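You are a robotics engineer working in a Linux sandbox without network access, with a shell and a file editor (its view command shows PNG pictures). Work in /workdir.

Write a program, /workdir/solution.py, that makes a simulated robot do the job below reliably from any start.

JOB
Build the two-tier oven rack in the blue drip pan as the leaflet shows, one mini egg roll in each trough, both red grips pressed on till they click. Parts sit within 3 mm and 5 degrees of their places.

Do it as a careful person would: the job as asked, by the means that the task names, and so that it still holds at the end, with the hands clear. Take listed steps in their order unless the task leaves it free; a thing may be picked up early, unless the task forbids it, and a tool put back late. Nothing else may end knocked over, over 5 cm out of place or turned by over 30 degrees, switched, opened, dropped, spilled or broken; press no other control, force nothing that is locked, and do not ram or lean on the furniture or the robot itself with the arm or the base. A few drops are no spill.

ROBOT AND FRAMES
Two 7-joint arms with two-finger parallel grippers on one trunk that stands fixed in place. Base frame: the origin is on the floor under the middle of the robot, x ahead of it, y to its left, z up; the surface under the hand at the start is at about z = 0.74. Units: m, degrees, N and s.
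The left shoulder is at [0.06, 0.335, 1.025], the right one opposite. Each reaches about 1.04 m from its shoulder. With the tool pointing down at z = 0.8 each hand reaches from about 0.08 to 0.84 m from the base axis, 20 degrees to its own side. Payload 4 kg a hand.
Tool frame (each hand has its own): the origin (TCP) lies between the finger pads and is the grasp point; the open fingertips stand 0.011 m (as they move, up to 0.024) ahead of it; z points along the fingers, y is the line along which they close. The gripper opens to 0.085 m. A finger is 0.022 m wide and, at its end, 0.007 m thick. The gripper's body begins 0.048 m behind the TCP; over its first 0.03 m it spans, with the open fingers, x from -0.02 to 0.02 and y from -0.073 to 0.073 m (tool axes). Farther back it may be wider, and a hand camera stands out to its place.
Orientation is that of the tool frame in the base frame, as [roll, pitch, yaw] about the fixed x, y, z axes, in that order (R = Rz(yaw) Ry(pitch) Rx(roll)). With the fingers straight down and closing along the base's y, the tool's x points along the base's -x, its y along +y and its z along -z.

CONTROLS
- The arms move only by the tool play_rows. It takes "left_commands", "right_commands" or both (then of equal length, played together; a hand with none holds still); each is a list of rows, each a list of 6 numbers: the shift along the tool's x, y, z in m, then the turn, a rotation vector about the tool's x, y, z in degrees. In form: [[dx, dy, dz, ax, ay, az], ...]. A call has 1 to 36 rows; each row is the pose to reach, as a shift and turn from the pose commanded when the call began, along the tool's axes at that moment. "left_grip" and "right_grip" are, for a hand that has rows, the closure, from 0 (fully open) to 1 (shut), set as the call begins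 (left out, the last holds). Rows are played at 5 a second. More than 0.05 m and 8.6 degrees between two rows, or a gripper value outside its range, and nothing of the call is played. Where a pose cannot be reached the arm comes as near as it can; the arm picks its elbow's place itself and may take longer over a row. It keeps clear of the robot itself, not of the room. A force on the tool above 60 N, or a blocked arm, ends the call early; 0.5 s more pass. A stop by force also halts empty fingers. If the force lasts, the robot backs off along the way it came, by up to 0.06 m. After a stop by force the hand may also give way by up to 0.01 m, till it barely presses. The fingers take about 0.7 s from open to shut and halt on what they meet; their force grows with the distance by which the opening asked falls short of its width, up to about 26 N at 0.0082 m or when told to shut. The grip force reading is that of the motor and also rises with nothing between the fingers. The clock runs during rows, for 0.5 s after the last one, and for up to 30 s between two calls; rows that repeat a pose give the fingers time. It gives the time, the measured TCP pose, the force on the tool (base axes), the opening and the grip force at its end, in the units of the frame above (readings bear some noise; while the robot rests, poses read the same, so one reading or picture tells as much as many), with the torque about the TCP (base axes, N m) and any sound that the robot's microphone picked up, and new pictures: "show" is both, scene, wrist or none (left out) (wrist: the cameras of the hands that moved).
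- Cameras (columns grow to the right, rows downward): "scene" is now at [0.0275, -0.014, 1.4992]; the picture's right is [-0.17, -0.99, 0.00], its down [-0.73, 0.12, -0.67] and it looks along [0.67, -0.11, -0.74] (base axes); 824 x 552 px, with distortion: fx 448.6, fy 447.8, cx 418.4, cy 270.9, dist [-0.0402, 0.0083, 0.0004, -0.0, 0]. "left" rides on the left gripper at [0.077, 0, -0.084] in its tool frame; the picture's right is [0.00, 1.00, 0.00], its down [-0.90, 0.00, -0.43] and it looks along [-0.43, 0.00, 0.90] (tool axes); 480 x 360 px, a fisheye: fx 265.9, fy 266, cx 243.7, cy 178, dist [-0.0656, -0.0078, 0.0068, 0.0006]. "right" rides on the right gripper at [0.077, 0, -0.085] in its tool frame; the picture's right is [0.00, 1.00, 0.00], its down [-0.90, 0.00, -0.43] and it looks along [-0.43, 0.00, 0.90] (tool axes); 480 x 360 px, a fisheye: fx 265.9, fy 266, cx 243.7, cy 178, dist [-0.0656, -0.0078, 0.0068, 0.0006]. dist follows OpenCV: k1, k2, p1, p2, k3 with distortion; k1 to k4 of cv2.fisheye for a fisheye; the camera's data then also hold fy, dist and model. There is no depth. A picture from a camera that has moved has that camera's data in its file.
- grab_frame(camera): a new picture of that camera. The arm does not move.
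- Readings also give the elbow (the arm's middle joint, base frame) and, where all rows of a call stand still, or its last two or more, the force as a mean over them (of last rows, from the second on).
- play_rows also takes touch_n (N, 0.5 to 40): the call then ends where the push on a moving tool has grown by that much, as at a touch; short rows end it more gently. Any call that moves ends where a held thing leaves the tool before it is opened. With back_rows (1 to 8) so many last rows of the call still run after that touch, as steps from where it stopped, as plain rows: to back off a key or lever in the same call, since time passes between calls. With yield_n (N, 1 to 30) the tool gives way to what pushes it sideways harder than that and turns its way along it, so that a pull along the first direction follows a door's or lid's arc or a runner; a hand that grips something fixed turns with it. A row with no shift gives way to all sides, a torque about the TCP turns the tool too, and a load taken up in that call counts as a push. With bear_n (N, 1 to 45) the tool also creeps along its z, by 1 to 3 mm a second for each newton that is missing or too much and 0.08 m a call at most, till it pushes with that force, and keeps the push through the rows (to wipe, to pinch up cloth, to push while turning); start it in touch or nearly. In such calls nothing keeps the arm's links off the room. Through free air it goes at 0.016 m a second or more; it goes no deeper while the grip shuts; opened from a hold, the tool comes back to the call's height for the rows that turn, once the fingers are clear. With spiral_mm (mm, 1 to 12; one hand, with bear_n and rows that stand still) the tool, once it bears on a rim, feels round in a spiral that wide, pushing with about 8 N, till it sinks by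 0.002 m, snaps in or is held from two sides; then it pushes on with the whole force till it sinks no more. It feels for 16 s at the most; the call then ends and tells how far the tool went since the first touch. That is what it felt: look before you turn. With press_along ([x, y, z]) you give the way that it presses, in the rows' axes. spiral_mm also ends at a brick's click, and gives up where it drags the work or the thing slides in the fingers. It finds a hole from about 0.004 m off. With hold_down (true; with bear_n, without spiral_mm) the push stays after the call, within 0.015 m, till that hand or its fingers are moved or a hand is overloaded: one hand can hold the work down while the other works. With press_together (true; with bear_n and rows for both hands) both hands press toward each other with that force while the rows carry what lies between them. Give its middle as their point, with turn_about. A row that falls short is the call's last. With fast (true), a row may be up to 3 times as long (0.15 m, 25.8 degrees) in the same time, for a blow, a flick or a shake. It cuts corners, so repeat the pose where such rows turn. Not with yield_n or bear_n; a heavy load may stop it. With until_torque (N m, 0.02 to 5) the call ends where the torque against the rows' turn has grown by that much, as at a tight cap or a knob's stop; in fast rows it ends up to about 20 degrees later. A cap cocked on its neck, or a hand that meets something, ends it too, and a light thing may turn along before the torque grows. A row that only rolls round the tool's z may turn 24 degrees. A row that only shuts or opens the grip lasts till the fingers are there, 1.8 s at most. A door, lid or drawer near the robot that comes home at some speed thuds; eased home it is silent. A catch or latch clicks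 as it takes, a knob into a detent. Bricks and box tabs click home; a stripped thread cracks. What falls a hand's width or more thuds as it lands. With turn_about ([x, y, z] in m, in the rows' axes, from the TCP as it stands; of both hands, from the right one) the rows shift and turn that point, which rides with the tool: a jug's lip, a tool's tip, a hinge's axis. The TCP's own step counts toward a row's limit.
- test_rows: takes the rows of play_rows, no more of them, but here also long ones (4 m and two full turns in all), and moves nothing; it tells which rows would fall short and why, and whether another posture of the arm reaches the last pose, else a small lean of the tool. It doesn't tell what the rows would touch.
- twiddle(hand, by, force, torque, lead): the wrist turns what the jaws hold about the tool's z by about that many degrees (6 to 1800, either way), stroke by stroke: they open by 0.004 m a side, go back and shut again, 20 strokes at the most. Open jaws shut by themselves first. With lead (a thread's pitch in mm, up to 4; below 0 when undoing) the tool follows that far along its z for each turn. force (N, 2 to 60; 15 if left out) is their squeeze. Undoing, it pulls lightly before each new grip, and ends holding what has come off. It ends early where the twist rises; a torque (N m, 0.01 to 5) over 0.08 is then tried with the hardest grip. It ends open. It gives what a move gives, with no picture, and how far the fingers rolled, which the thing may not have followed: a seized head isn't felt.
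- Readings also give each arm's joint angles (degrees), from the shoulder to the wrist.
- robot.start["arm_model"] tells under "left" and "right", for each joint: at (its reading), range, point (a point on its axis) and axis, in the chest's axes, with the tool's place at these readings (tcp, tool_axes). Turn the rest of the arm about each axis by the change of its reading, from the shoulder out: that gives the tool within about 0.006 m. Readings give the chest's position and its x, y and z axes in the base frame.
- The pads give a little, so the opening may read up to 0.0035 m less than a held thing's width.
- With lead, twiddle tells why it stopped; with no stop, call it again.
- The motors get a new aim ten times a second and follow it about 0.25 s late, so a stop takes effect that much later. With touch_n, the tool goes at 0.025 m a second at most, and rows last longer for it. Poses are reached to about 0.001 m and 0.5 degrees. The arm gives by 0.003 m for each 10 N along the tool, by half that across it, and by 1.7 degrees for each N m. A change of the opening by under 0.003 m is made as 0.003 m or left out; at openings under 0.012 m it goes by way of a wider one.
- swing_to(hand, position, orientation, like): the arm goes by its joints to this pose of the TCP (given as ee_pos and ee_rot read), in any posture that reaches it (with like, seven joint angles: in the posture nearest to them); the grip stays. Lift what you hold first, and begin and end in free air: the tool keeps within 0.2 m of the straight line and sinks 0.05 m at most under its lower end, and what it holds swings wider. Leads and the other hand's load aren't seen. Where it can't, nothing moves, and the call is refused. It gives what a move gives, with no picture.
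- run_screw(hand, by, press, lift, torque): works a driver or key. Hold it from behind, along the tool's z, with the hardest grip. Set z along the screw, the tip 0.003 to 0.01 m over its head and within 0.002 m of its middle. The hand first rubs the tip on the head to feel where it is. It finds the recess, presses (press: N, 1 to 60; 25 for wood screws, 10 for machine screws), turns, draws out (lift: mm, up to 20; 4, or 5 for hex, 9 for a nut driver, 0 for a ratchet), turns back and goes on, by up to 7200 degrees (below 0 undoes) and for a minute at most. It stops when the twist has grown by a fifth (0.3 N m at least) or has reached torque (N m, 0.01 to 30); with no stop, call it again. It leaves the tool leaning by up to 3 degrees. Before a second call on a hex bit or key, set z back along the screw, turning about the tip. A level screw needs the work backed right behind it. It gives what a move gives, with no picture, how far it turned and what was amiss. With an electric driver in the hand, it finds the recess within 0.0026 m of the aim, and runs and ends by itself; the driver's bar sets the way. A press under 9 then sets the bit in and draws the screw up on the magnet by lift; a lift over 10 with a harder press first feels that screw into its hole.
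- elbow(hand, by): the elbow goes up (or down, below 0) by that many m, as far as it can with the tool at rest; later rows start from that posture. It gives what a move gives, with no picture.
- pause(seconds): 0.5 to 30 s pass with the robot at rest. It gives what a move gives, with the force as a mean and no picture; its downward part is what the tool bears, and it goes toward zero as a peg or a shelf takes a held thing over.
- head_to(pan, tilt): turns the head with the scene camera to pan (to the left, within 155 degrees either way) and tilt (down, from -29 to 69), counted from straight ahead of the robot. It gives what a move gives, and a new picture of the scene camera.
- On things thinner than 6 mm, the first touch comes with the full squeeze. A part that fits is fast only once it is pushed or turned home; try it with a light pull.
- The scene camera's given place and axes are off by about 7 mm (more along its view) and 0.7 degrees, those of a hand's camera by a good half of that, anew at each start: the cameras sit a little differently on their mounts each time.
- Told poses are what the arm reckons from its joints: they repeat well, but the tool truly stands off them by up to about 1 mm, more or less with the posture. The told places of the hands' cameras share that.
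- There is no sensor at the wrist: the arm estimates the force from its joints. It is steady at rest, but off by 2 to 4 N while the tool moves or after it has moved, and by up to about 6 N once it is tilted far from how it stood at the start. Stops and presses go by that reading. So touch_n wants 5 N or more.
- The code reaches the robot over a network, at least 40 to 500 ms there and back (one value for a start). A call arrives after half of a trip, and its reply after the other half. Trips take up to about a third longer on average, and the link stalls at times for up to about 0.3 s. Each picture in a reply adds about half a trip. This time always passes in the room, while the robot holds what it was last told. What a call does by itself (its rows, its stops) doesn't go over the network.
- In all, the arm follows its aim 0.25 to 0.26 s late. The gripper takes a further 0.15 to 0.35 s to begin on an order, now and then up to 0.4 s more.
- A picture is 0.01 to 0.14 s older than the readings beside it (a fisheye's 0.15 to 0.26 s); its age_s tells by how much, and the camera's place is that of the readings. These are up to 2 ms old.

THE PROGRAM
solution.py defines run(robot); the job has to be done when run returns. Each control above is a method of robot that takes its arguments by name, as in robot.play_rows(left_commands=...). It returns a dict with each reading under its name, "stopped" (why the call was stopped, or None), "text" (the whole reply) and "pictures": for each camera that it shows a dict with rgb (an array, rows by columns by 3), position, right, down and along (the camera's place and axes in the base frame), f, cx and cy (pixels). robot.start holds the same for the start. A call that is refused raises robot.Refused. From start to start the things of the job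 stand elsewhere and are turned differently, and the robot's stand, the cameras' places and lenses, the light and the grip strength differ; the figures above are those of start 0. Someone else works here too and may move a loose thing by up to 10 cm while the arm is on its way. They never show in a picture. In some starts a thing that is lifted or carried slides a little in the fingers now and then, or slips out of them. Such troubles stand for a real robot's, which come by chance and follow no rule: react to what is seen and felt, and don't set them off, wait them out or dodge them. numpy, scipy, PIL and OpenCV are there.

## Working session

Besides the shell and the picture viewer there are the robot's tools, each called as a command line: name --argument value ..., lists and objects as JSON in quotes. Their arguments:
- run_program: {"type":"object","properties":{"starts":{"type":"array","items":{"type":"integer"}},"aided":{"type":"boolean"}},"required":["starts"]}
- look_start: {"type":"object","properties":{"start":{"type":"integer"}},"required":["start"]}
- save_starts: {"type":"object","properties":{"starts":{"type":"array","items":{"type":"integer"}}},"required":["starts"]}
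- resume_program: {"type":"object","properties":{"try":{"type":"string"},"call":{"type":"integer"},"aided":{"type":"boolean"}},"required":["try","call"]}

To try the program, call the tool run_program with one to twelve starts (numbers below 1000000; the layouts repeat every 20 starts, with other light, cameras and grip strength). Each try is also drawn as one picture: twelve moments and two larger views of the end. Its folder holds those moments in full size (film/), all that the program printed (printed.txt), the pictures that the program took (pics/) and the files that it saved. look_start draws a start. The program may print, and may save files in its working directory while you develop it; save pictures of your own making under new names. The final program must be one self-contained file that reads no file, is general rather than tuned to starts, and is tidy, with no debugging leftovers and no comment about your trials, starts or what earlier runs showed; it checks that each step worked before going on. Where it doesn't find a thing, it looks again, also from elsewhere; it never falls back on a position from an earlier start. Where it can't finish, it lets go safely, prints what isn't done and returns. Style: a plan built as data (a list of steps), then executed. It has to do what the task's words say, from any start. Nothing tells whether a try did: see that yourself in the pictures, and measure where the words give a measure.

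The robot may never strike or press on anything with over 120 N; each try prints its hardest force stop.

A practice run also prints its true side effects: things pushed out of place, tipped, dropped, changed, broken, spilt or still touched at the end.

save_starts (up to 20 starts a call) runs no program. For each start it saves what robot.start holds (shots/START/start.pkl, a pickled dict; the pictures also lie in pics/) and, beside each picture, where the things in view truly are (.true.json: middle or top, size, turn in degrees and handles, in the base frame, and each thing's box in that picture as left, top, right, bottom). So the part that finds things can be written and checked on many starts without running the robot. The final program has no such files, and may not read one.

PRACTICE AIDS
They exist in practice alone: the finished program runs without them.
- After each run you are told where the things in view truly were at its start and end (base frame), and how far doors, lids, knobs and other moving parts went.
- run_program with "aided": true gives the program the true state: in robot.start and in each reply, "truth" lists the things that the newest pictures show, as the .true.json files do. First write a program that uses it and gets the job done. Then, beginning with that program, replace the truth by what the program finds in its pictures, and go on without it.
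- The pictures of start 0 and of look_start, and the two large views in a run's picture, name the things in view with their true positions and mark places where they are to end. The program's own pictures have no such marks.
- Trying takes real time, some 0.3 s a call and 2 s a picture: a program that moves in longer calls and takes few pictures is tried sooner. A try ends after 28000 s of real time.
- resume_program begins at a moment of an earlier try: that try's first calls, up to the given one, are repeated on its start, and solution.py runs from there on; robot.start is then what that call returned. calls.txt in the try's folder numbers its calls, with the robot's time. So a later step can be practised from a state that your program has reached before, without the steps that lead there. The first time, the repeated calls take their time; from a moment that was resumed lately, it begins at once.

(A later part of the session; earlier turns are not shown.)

```bash
cd /workdir; ls; cat mk.sh; cat ed.py; wc -l src/*; cat src/a_geometry.py src/b_shapes.py
```

```text
__pycache__
dev.py
ed.py
exp_roll.py
main.py
mk.sh
off.py
pics
py.sh
runs
shots
solution.py
src
start0
tmp
xlib.py
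xvis.py
#!/bin/sh
# mk.sh dev|final
cd /workdir; cat src/a_*.py src/b_*.py src/c_*.py src/d_*.py src/e_*.py > main.py
if [ "$1" = final ]; then cp main.py solution.py; else cat main.py dev.py > solution.py; fi
python -c "import solution"
def sub(f,a,b,n=1):
    f={'a':'src/a_geometry.py','b':'src/b_shapes.py','c':'src/c_vision.py','d':'src/d_arm.py','e':'src/e_job.py'}.get(f,f)
    s=open(f).read(); assert a in s,(f,a); assert n==0 or s.count(a)==1,(f,a,s.count(a)); open(f,'w').write(s.replace(a,b))
   80 src/a_geometry.py
  171 src/b_shapes.py
  206 src/c_vision.py
  166 src/d_arm.py
  483 src/e_job.py
 1106 total
"""Builds the two-tier egg roll rack in its drip pan with the right arm and that hand's camera.

Parts are found by matching their outlines to the camera's pictures. Every step of PLAN looks at its
part, chooses a grasp that suits both ends of the move, seats the part by touch and looks at the result.
"""
from dataclasses import dataclass
from functools import cache
from itertools import product, takewhile
from operator import itemgetter

import cv2
import numpy as np
from numpy.linalg import inv, norm
from scipy.spatial.transform import Rotation

MM = 1e-3
TABLE = 0.74
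X, Y, Z = np.eye(3)


class Trouble(Exception):
    """Something did not go as planned; the step starts over from a fresh look."""


# ---------------------------------------------------------------- poses (4 x 4 matrices)

def moved(offset):
    pose = np.eye(4)
    pose[:3, 3] = offset
    return pose


def turned(axes, degrees):
    pose = np.eye(4)
    pose[:3, :3] = Rotation.from_euler(axes, degrees, degrees=True).as_matrix()
    return pose


def nudged(twist):
    """The pose of a shift in m followed by a rotation vector in degrees."""
    pose = moved(twist[:3])
    pose[:3, :3] = Rotation.from_rotvec(twist[3:6], degrees=True).as_matrix()
    return pose


def twist_of(pose):
    return np.r_[pose[:3, 3], Rotation.from_matrix(pose[:3, :3]).as_rotvec(degrees=True)]


def carried(pose, points):
    return points @ pose[:3, :3].T + pose[:3, 3]


def raised(pose, height):
    return moved(height * Z) @ pose


def backed(tool, distance):
    return tool @ moved(-distance * Z)


def apart(a, b):
    """Distance in m and angle in degrees between two poses."""
    twist = twist_of(inv(a) @ b)
    return norm(twist[:3]), norm(twist[3:])


def close(a, b, distance, angle):
    return all(np.less(apart(a, b), (distance, angle)))


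def near_angle(angle, middle):
    return (angle - middle + 180) % 360 - 180 + middle


def beyond(value, low, high, scale):
    """A cost that is zero between low and high and reaches one at scale outside them."""
    return (np.maximum(0, np.maximum(low - value, value - high)) / scale) ** 2


# ---------------------------------------------------------------- shapes (convex pieces, given in mm)

def box(xs, ys, zs):
    return np.array(list(product(xs, ys, zs))) * MM


def rings(x, y, *levels):
    """Upright circles about (x, y), one for each (z, radius)."""
    angles = np.radians(np.arange(0, 360, 18))
    return np.array([(x + r * np.cos(a), y + r * np.sin(a), z) for z, r in levels for a in angles]) * MM


def rounded(half_x, half_y, radius, z):
    angles = np.radians([0, 22, 45, 68, 90])
    return np.array([(sx * (half_x - radius + radius * np.cos(a)), sy * (half_y - radius + radius * np.sin(a)), z)
                     for sx, sy, a in product((1, -1), (1, -1), angles)]) * MM


def wire(corners, radius):
    """One piece for each straight stretch of a bent wire."""
    corners = np.array(corners, float)
    pieces = []
    for start, end in zip(corners, corners[1:]):
        section = Rotation.align_vectors([end - start], [Z])[0].apply(rings(0, 0, (0, radius))[::2])
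        pieces.append(np.vstack([section + start * MM, section + end * MM]))
    return pieces


SOCKETS = [(100, 58), (-100, 58), (-100, -58), (100, -58)]


def rack_bars(levels, inner=0):
    sides = [box((-100, 100), (y - 1.6, y + 1.6), levels) for y in (-58, 58)]
    return sides + [box((x - 1.6, x + 1.6), (np.sign(y) * inner, y), levels) for x, y in SOCKETS]


def rack_wires(radius, low, high):
    xs = [-100, *range(-88, 89, 22), 100]
    return [piece for y in (-25, 25)
            for piece in wire([(x, y, low if x % 44 == 22 else high) for x in xs], radius)]


def rack_body():
    sockets = [rings(x, y, (0, 8.7), (25.5, 8.7)) for x, y in SOCKETS]
    return sockets + rack_bars((15, 23.3)) + rack_wires(1.6, 6.5, 22)


def rack_handles():
    loop = [(-15.6, 23), (-15.6, 40.6), (-12.6, 43.6), (12.6, 43.6), (15.6, 40.6), (15.6, 23)]
    return [piece for x in (-100, 100) for piece in wire([(x, y, z) for y, z in loop], 1.6)]


def rack_tabs(levels):
    return [box((x - 1.6, x + 1.6), (-12, 12), levels) for x in (-100, 100)]


def fingertip(gap):
    """How far the fingertips stand ahead of the TCP at this opening."""
    return 0.011 + 0.935 * (np.sqrt(0.05715 ** 2 - (gap / 2 - 0.0049) ** 2) - 0.04304)


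def finger_pieces(gap):
    half, tip = gap / 2 / MM, fingertip(gap) / MM
    links = [[(11, 0, 7.5, tip), (11, 0, 7.5, tip - 38)],
             [(7, 6, 10, tip - 9), (7, 6, 14, tip - 42)],
             [(16, 1, 14, tip - 41), (20, 7 - half, 24 - half, -92)],
             [(14, 12, 31, tip - 45), (14, 12, 33, tip - 56), (14, 30 - half, 70 - half, -78)]]
    return [np.vstack([box((-x, x), (side * (half + inner), side * (half + outer)), (z,))
                       for x, inner, outer, z in link]) for side in (1, -1) for link in links]


PALM = box((-28, 28), (-40, 40), (-64, -90))
WRIST = np.vstack([rings(0, 0, *[(z, 46) for z in (-90, -130, -180, -240, -310)])[::2],
                   box((55, 100), (-22, 22), (-72, -115))])

# Each shade is high on its part and low on whatever the part may lie on.
WOOD = np.array([190.0, 148.0, 99.0])


def blueness(r, g, b):
    return b - r


def blackness(r, g, b):
    return np.minimum(np.minimum(r, g), b) - 1.5 * np.maximum(np.maximum(r, g), b)


def greyness(r, g, b):
    return 2 * (b - 0.52 * r)


def redness(r, g, b):
    return r + b - 2 * g


def creaminess(r, g, b):
    return 3 * np.minimum(g - 0.78 * r, np.maximum(r, g) - b)


@dataclass(frozen=True)
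class Hold:
    """One way to take a part: the jaws close along axis, their tips depth past point."""
    axis: tuple
    width: float
    opening: float
    depth: float
    point: tuple = (0, 0, 0)
    shut_to: float = 0.0


def round_about(axis, first, angles):
    return [tuple(turned(axis, angle)[:3, :3] @ first) for angle in angles]


@dataclass(frozen=True, eq=False)
class Shape:
    name: str
    count: int
    shade: callable
    solid: list              # pieces that fill the part
    rests: list              # poses in which it may lie, above the table
    holds: list = ()
    faces: list = None       # pieces that show its shade, where the rest only mirrors the room
    contrast: float = 0.0    # how much a step in brightness, up or down, counts as its edge
    rounding: float = 0.001
    standoff: float = 0.055  # how far the hand stays back to look at it


RACK_HOLDS = [Hold(tuple(Y), 0.054, 0.066, 0.014, (0, 0, 0.022))]
FLAT, ON_END = turned('y', 90), turned('x', 90)

PAN = Shape('drip pan', 1, blueness, [np.vstack([rounded(115.7, 74, 12.5, 17), rounded(114.5, 72.8, 12, 1)])],
            [np.eye(4)])
LOWER = Shape('lower rack', 1, blackness, rack_body() + rack_handles(), [np.eye(4)], RACK_HOLDS, standoff=0.11)
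UPPER = Shape('upper rack', 1, greyness, rack_body() + rack_tabs((23, 43)), [np.eye(4)], RACK_HOLDS, standoff=0.1,
              faces=[rings(x, y, (25.3, 8.9)) for x, y in SOCKETS] + rack_bars((22.8,), inner=12)
              + rack_wires(1.1, 7.3, 22.7) + rack_tabs((42.8,)))
ROLL = Shape('egg roll', 8, creaminess,
             [rings(0, 0, *[(side * z, r) for side in (1, -1)
                            for z, r in ((35.5, 13.4), (41.1, 11.7), (43.5, 7.7))])[:, ::-1]],
             [moved(0.017 * Z)],
             [Hold(axis, 0.026, 0.036, 0.009, shut_to=0.02555) for axis in round_about('x', Y, range(-21, 22, 7))],
             contrast=1.5, rounding=0.012)
LEG = Shape('leg', 4, greyness, [rings(0, 0, (-23, 7.5), (23, 7.5)), rings(0, 0, (-37, 3.5), (37, 3.5))],
            [moved(0.043 * Z)],
            [Hold(axis, 0.015, 0.03, 0.01, (0, 0, 0.005)) for axis in round_about('z', Y, range(0, 180, 10))],
            faces=[rings(0, 0, (23, 7.5)), rings(0, 0, (36.5, 3))], rounding=0.003)
GRIP = Shape('red grip', 2, redness,
             [np.vstack([rounded(4 + 4 * np.cos(a), 18 + 4 * np.cos(a), 4 * np.cos(a), side * (10 + 4 * np.sin(a)))
                         for side in (1, -1) for a in np.radians([0, 30, 60, 90])])],
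             [moved(0.008 * Z) @ FLAT, moved(0.014 * Z), moved(0.022 * Z) @ ON_END],
             [Hold(tuple(X), 0.016, 0.03, 0.006), Hold(tuple(Y), 0.044, 0.056, 0.005),
              Hold(tuple(Z), 0.028, 0.04, 0.005)],
             rounding=0.004)


@dataclass(eq=False)
class Part:
    shape: Shape
    pose: np.ndarray
    built: bool = False

    @property
    def place(self):
        return self.pose[:3, 3]

    @property
    def bottom(self):
        return carried(self.pose, np.vstack(self.shape.solid))[:, 2].min()
```

```bash
cd /workdir; cat src/c_vision.py
```

```text
# ---------------------------------------------------------------- seeing

@dataclass
class Lens:
    """What is learnt about the hand camera: its pose on the tool and its colour balance."""
    mount: np.ndarray
    gains: np.ndarray = 1.0
    slack: tuple = (0.005, 0.005, 0.005, 0.5, 0.5, 0.5)


class View:
    """One fisheye picture with the pose of the hand that took it."""

    def __init__(self, picture, tool, gap, lens):
        self.picture, self.tool, self.gap, self.lens = picture, tool, gap, lens
        rows, columns = np.indices(picture['rgb'].shape[:2])
        self.blind = np.hypot(columns - picture['cx'], rows - picture['cy']) > 250
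        self.blind[:4] = self.blind[-4:] = self.blind[:, :4] = self.blind[:, -4:] = True
        self.blind |= self.cover(finger_pieces(gap) + [PALM], tool, 3)

    @property
    def camera(self):
        return self.tool @ self.lens.mount

    def shade(self, shape):
        """The picture in the shape's shade and in plain brightness, both relative to the light round about."""
        rgb = (self.picture['rgb'] * self.lens.gains).astype(np.float32)
        light = cv2.GaussianBlur(rgb.max(axis=2), (0, 0), 10) + 30
        return np.dstack([shape.shade(*rgb.transpose(2, 0, 1)) / light, shape.contrast * rgb[..., 1] / light])

    def pixels(self, points):
        """Where points given in the camera's frame show in the picture."""
        lens = self.picture
        off_axis = np.hypot(points[..., 0], points[..., 1]) + 1e-12
        angle = np.minimum(np.arctan2(off_axis, points[..., 2]), 1.5)
        scale = angle * np.polyval([*lens['dist'][::-1], 1], angle ** 2) / off_axis
        return points[..., :2] * scale[..., None] * (lens['f'], lens['fy']) + (lens['cx'], lens['cy'])

    def rims(self, pieces, pose):
        """The outline of each piece as a closed chain of points in the camera's frame, some 3 px apart."""
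        to_camera = inv(self.camera) @ pose
        for piece in pieces:
            points = carried(to_camera, piece)
            middle = points.mean(axis=0) / norm(points.mean(axis=0))
            depth = points @ middle
            if middle[2] < 0.1 or depth.min() < 0.005:
                continue
            across = np.array([middle[2], 0, -middle[0]]) / np.hypot(middle[0], middle[2])
            flat = points @ np.c_[across, np.cross(middle, across)] / depth[:, None] * self.picture['f']
            hull = cv2.convexHull(flat.astype(np.float32), returnPoints=False).ravel()
            hull = np.r_[hull, hull[0]]
            length = np.r_[0, np.cumsum(norm(np.diff(flat[hull], axis=0), axis=1))]
            stops = np.linspace(0, length[-1], max(12, int(length[-1] / 3)), endpoint=False)
            yield np.stack([np.interp(stops, length, column) for column in points[hull].T], axis=1)

    def fill(self, rims):
        mask = np.zeros(self.picture['rgb'].shape[:2], np.uint8)
        for rim in rims:
            cv2.fillPoly(mask, [np.round(self.pixels(rim) * 8).astype(np.int32)], 1, shift=3)
        return mask

    def cover(self, pieces, pose, margin):
        return cv2.dilate(self.fill(self.rims(pieces, pose)), np.ones((margin, margin), np.uint8)) > 0

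    def outline(self, pieces, pose, hidden):
        """Points on the visible silhouette (in the part's frame), their pixels and outward normals."""
        rims = list(self.rims(pieces, pose))
        if not rims:
            return np.zeros((0, 3)), np.zeros((0, 2)), np.zeros((0, 2))
        chains = [self.pixels(rim) for rim in rims]
        along = np.vstack([np.roll(chain, -1, 0) - np.roll(chain, 1, 0) for chain in chains])
        normals = along[:, ::-1] * (1, -1) / (norm(along, axis=1, keepdims=True) + 1e-9)
        pixels, inside = np.vstack(chains), self.fill(rims)
        seen = (sample(hidden, pixels) == 0) & (sample(inside, pixels + 2 * normals) == 0)
        seen &= sample(inside, pixels + 3.5 * normals) == 0
        return carried(inv(pose) @ self.camera, np.vstack(rims)[seen]), pixels[seen], normals[seen]


def sample(image, pixels):
    """The image's values at these pixels: nearest for masks, interpolated otherwise."""
    if image.dtype != np.float32:
        columns, rows = np.moveaxis(np.round(pixels).astype(int).clip(0, np.array(image.shape[::-1]) - 1), -1, 0)
        return image[rows, columns]
    if not pixels.size:
        return np.zeros(pixels.shape[:-1] + image.shape[2:], np.float32)
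    return cv2.remap(image, pixels.astype(np.float32), None, cv2.INTER_CUBIC, borderMode=cv2.BORDER_REPLICATE)


def edges_near(shade, pixels, normals, span):
    """How far out along each normal the shade falls most steeply; NaN where it does not fall."""
    steps = np.arange(-span - 1, span + 1.1, 0.5)
    lines = pixels[:, None] + steps[:, None] * normals[:, None]
    sideways = normals[:, None, ::-1] * (1, -1)
    profile = sum(sample(shade, lines + k * sideways) for k in (-1, 0, 1)) / 3
    change, steps = profile[:, :-3] - profile[:, 3:], (steps[:-3] + steps[3:]) / 2
    fall = change[..., 0] + abs(change[..., 1])
    before, here, after = fall[:, :-2], fall[:, 1:-1], fall[:, 2:]
    peaks = (here >= before) & (here > after) & (here > 0.07)
    best = np.arange(len(pixels)), np.argmax(peaks * here * np.exp(-0.5 * (steps[1:-1] / span) ** 2), axis=1)
    fine = 0.25 * (before - after)[best] / np.minimum((before - 2 * here + after)[best], -1e-9)
    return np.where(peaks[best], steps[1:-1][best[1]] + fine, np.nan)


@dataclass
class Match:
    pose: np.ndarray
    share: float             # the share of the visible outline that lies on an edge
    witnesses: int           # the number of views that show a fair stretch of it
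    lens_offset: np.ndarray


def match(views, shape, pose, slack, covers=(), pivot=None, spans=(8, 5, 3, 2, 2)):
    """Moves the shape from pose till its outline lies on the edges of the views.

    slack is how far it may be off along and about the pivot's axes (m, degrees); covers are parts
    that may hide it. The camera moves on its mount too, within the slack of the lens.
    """
    pivot = moved(pose[:3, 3]) if pivot is None else pivot
    scales = np.r_[slack, views[0].lens.slack, 0.3]
    free = np.flatnonzero(scales)
    shades = [view.shade(shape) for view in views]
    hidden = [view.blind | view.cover([carried(part.pose, piece) for part in covers for piece in part.shape.solid],
                                      np.eye(4), 5) for view in views]
    cameras = [view.camera for view in views]

    def unpack(state):
        values = np.zeros(len(scales))
        values[free] = state * scales[free]
        return pivot @ nudged(values[:6]) @ inv(pivot) @ pose, nudged(values[6:12]), values[12]

    def misses(state):
        guess, offset, swell = unpack(state)
        return np.concatenate([
            ((view.pixels(carried(inv(camera @ offset) @ guess, points)) - edges) * normals).sum(axis=1) + swell
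            for view, camera, (points, edges, normals) in zip(views, cameras, pairs)])

    state = np.zeros(len(free))
    for span in spans:
        guess, offset, _ = unpack(state)
        pairs, visible = [], 0
        for view, camera, shade, mask in zip(views, cameras, shades, hidden):
            points, pixels, normals = view.outline(shape.faces or shape.solid,
                                                   camera @ inv(camera @ offset) @ guess, mask)
            out = edges_near(shade, pixels, normals, span)
            hit = ~np.isnan(out)
            pairs.append((points[hit], (pixels + out[:, None] * normals)[hit], normals[hit]))
            visible += len(points)
        for _ in range(3):
            miss = misses(state)
            slopes = np.stack([(misses(state + step) - miss) / 1e-3 for step in 1e-3 * np.eye(len(free))], axis=1)
            weights = 1 / (1 + (miss / max(0.6, span / 4)) ** 2)
            state -= np.linalg.solve(slopes.T @ (slopes * weights[:, None]) + np.eye(len(free)),
                                     slopes.T @ (weights * miss) + state)
    guess, offset, _ = unpack(state)
    hits = np.split(abs(misses(state)) < 1.2, np.cumsum([len(points) for points, _, _ in pairs]))
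    counts = np.array([part.sum() for part in hits])
    return Match(guess, counts.sum() / max(visible, 1), (counts >= 8).sum(), offset)


CELL = 0.002
AREA = np.stack(np.meshgrid(np.arange(0.12, 1.0, CELL), np.arange(-0.8, 0.45, CELL), indexing='ij'), axis=-1)


def plan_view(views, shape, height):
    """The shape's shade on a level plane over AREA, as the views that see each spot agree on it."""
    points = np.dstack([AREA, np.full(AREA.shape[:2], height)])
    total, seen = np.zeros((2, *AREA.shape[:2]), np.float32)
    for view in views:
        pixels = view.pixels(carried(inv(view.camera), points))
        weight = ~sample(view.blind, pixels) / norm(points - view.camera[:3, 3], axis=2) ** 4
        total += weight * sample(view.shade(shape)[..., 0].clip(-0.8, 0.6), pixels)
        seen += weight
    unseen = seen == 0
    plan = total / (seen + unseen)
    plan[unseen] = np.median(plan[~unseen])
    return plan


def stencil(pieces, pose):
    """A filter that gives the mean inside the pieces' plan less the mean just around it."""
    half = int(norm(carried(pose, np.vstack(pieces))[:, :2], axis=1).max() / CELL) + 6
    mask = np.zeros((2 * half + 1,) * 2, np.uint8)
    for piece in pieces:
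        corners = (carried(pose, piece)[:, 1::-1] / CELL + half) * 8
        cv2.fillConvexPoly(mask, cv2.convexHull(np.round(corners).astype(np.int32)), 1, shift=3)
    around = cv2.dilate(mask, np.ones((9, 9), np.uint8)) - cv2.dilate(mask, np.ones((3, 3), np.uint8))
    return (mask / mask.sum() - around / around.sum()).astype(np.float32)


def likely_poses(views, shape, rest, count):
    """The spots and turns at which the shape, lying as rest says, best fits the views."""
    pieces = shape.faces or shape.solid
    points = carried(rest, np.vstack(pieces))
    plan = plan_view(views, shape, np.median(points[:, 2]))
    radius = norm(points[:, :2], axis=1).max()
    yaws = np.linspace(0, 180, int(radius / 0.002), endpoint=False)
    girth = cv2.distanceTransform(np.uint8(stencil(pieces, rest) > 0), cv2.DIST_L2, 3).max()
    plan = cv2.morphologyEx(cv2.GaussianBlur(plan, (0, 0), 0.7), cv2.MORPH_TOPHAT, np.ones((2 * int(girth) + 7,) * 2))
    fits = np.stack([cv2.filter2D(plan, -1, stencil(pieces, turned('z', yaw) @ rest)) for yaw in yaws])
    best = fits.max(axis=0)
    for _ in range(count):
        spot = np.unravel_index(best.argmax(), best.shape)
        yield moved([*AREA[spot], 0]) @ turned('z', yaws[fits[(slice(None), *spot)].argmax()]) @ rest
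        best[norm(AREA - AREA[spot], axis=2) < min(radius, 0.03)] = -1
```

```bash
cd /workdir; cat src/d_arm.py
```

```text
# ---------------------------------------------------------------- reach and clearance
# A stance is [x, y, z, heading, lean, tilt]: the camera looks toward heading, and lean raises it.

SHOULDER = np.array([0.06, -0.335, 1.025])
UPPER_ARM, FOREARM, HAND = 0.421, 0.314, 0.309
EASY_HEADING = -155          # the middle of the last joint's travel
DOWN = turned('y', 180)
CAMERA = np.array([0.077, 0, -0.085])
SIGHT = np.array([-0.31, 0, 0.95])   # a ray of the camera that passes well clear of the fingers


def stance_of(tool, heading=EASY_HEADING):
    angles = Rotation.from_matrix((tool @ DOWN)[:3, :3]).as_euler('ZYX', degrees=True)
    return np.r_[tool[:3, 3], near_angle(angles[0], heading), angles[1:]]


def tool_at(stance):
    return moved(stance[:3]) @ turned('ZYX', stance[3:]) @ DOWN


def stances_between(corners, stride):
    stances = []
    for start, end in zip(corners, corners[1:]):
        count = int(max(norm((end - start)[:3]) / stride, abs(end - start)[3:].sum() / 7.5)) + 1
        stances += [*np.linspace(start, end, count + 1)[1:], end]
    return stances


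def strain(tool):
    """A cost that grows as this pose takes the arm's joints toward their ends; huge beyond them."""
    arm = tool[:3, 3] - HAND * tool[:3, 2] - SHOULDER
    span = norm(arm)
    if not 0.272 < span < 0.722:
        return 100 + beyond(span, 0.272, 0.722, 0.01)
    arm /= span
    along = (span ** 2 + FOREARM ** 2 - UPPER_ARM ** 2) / (2 * span * FOREARM)
    forearm = along * arm - np.sqrt((1 - along ** 2) / (1 - arm[2] ** 2)) * (Z - arm[2] * arm)
    bend = np.degrees(np.arccos(np.clip(forearm @ tool[:3, 2], -1, 1)))
    heading = near_angle(np.degrees(np.arctan2(-tool[0, 1], tool[1, 1])), EASY_HEADING)
    return (beyond(span, 0.33, 0.68, 0.03) + beyond(bend, 25, 100, 10) + 100 * (bend > 115)
            + beyond(heading - EASY_HEADING, -120, 130, 35) + 100 * (abs(heading - EASY_HEADING) > 172))


@cache
def hand_points(gap):
    fingers = [np.linspace(piece[:4], piece[-4:], 5).reshape(-1, 3) for piece in finger_pieces(gap)]
    return np.vstack([*fingers, PALM, WRIST])


@cache
def blocks(shape):
    """Middles and half sizes of the boxes round a shape's pieces, and points spread over them."""
    low, high = (np.array([end(piece, axis=0) for piece in shape.solid]) for end in (np.min, np.max))
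    points = np.array(list(product(*np.linspace(low.min(axis=0), high.max(axis=0), 5).T)))
    return (low + high) / 2, (high - low) / 2, points


def crowding(points, parts, margin):
    """A cost for each part that these points come nearer to than margin."""
    cost = 0
    for part in parts:
        middles, halves, spread = blocks(part.shape)
        local = carried(inv(part.pose), points)
        local = local[((local > spread[0] - margin) & (local < spread[-1] + margin)).all(axis=1)]
        if len(local):
            out = abs(local[:, None] - middles) - halves + part.shape.rounding
            gap = (norm(np.maximum(out, 0), axis=2) + np.minimum(out.max(axis=2), 0)).min() - part.shape.rounding
            cost += min(beyond(gap, margin, np.inf, margin / 2), 30)
    return cost


# ---------------------------------------------------------------- the arm

class Arm:
    def __init__(self, robot):
        self.robot, self.reading = robot, robot.start
        picture = robot.start['pictures']['right']
        axes = Rotation.from_matrix(np.c_[picture['right'], picture['down'], picture['along']])
        self.lens = Lens(inv(self.tool) @ nudged(np.r_[picture['position'], axes.as_rotvec(degrees=True)]))
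        self.aim, self.heard = self.tool, ''

    def pose_of(self, side):
        return moved(self.reading[side + '_ee_pos']) @ turned('xyz', self.reading[side + '_ee_rot'])

    @property
    def tool(self):
        return self.pose_of('right')

    @property
    def stance(self):
        return stance_of(self.aim, EASY_HEADING + self.reading['right_joint angles'][6])

    @property
    def gap(self):
        return self.reading['right_finger_gap']

    @property
    def squeeze(self):
        return self.reading['right_gripper_force']

    def play(self, rows, side='right', **options):
        """Plays the rows and tells whether a touch ended them."""
        try:
            self.reading = self.robot.play_rows(**{side + '_commands': np.array(rows, float).tolist()}, **options)
        except self.robot.Refused as refusal:
            raise Trouble(f'a move was refused: {refusal}')
        self.heard += ''.join(line for line in self.reading['text'].splitlines() if line.startswith('heard'))
        stopped = self.reading['stopped']
        if side == 'right':
            self.aim = self.aim @ nudged(rows[-1])
        if stopped or not close(self.aim, self.tool, 0.0015, 0.8):
            self.aim = self.tool
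        if stopped and 'spiral_mm' not in options and 'as much as was asked' not in stopped:
            raise Trouble(stopped)
        return bool(stopped)

    def follow(self, corners, stride=0.04, **options):
        """Goes through these stances in straight stretches; tells whether a touch stopped it."""
        tools = [tool_at(stance) for stance in stances_between([self.stance, *corners], stride)]
        while tools:
            rows = [twist_of(inv(self.aim) @ tool) for tool in tools[:36]]
            rows = list(takewhile(lambda row: norm(row[3:]) < 165, rows))
            if self.play(rows, **options):
                return True
            tools = tools[len(rows):]
        return False

    def glide(self, *tools, **options):
        heading = self.stance[3]
        return self.follow([stance_of(tool, heading) for tool in tools], **options)

    def settle(self, tool, stride=0.04):
        """Goes straight to this pose, and makes up for what it falls short."""
        for _ in range(3):
            if not close(self.aim, tool, 0.0002, 0.1):
                self.glide(tool, stride=stride)
        if not close(self.tool, tool, 0.004, 3):
            raise Trouble('the arm did not get there')

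    def touch(self, *tools, force, stride=0.002):
        return self.glide(*tools, stride=stride, touch_n=force)

    def bear(self, force, rows, **options):
        """Pushes straight down with this force."""
        self.play(np.zeros((rows, 6)), bear_n=force, press_along=(-self.tool[2, :3]).tolist(), **options)

    def open_to(self, gap):
        self.play(np.zeros((1, 6)), right_grip=closure(gap))

    def look(self):
        self.play(np.zeros((1, 6)), show='wrist')
        return View(self.reading['pictures']['right'], self.tool, self.gap, self.lens)

    def park_left(self, place):
        """Takes the left hand level out of the right one's way."""
        tool = self.pose_of('left')
        shift = tool[:3, :3].T @ np.r_[place - tool[:2, 3], 0]
        self.play(np.linspace(np.zeros(6), np.r_[shift, 0, 0, 0], int(norm(shift) / 0.04) + 2)[1:], side='left')
        if norm(self.pose_of('left')[:2, 3] - place) > 0.08:
            raise Trouble('the left hand is in the way')


def closure(gap):
    return float(np.clip(1 - gap / 0.0852, 0, 1))
```

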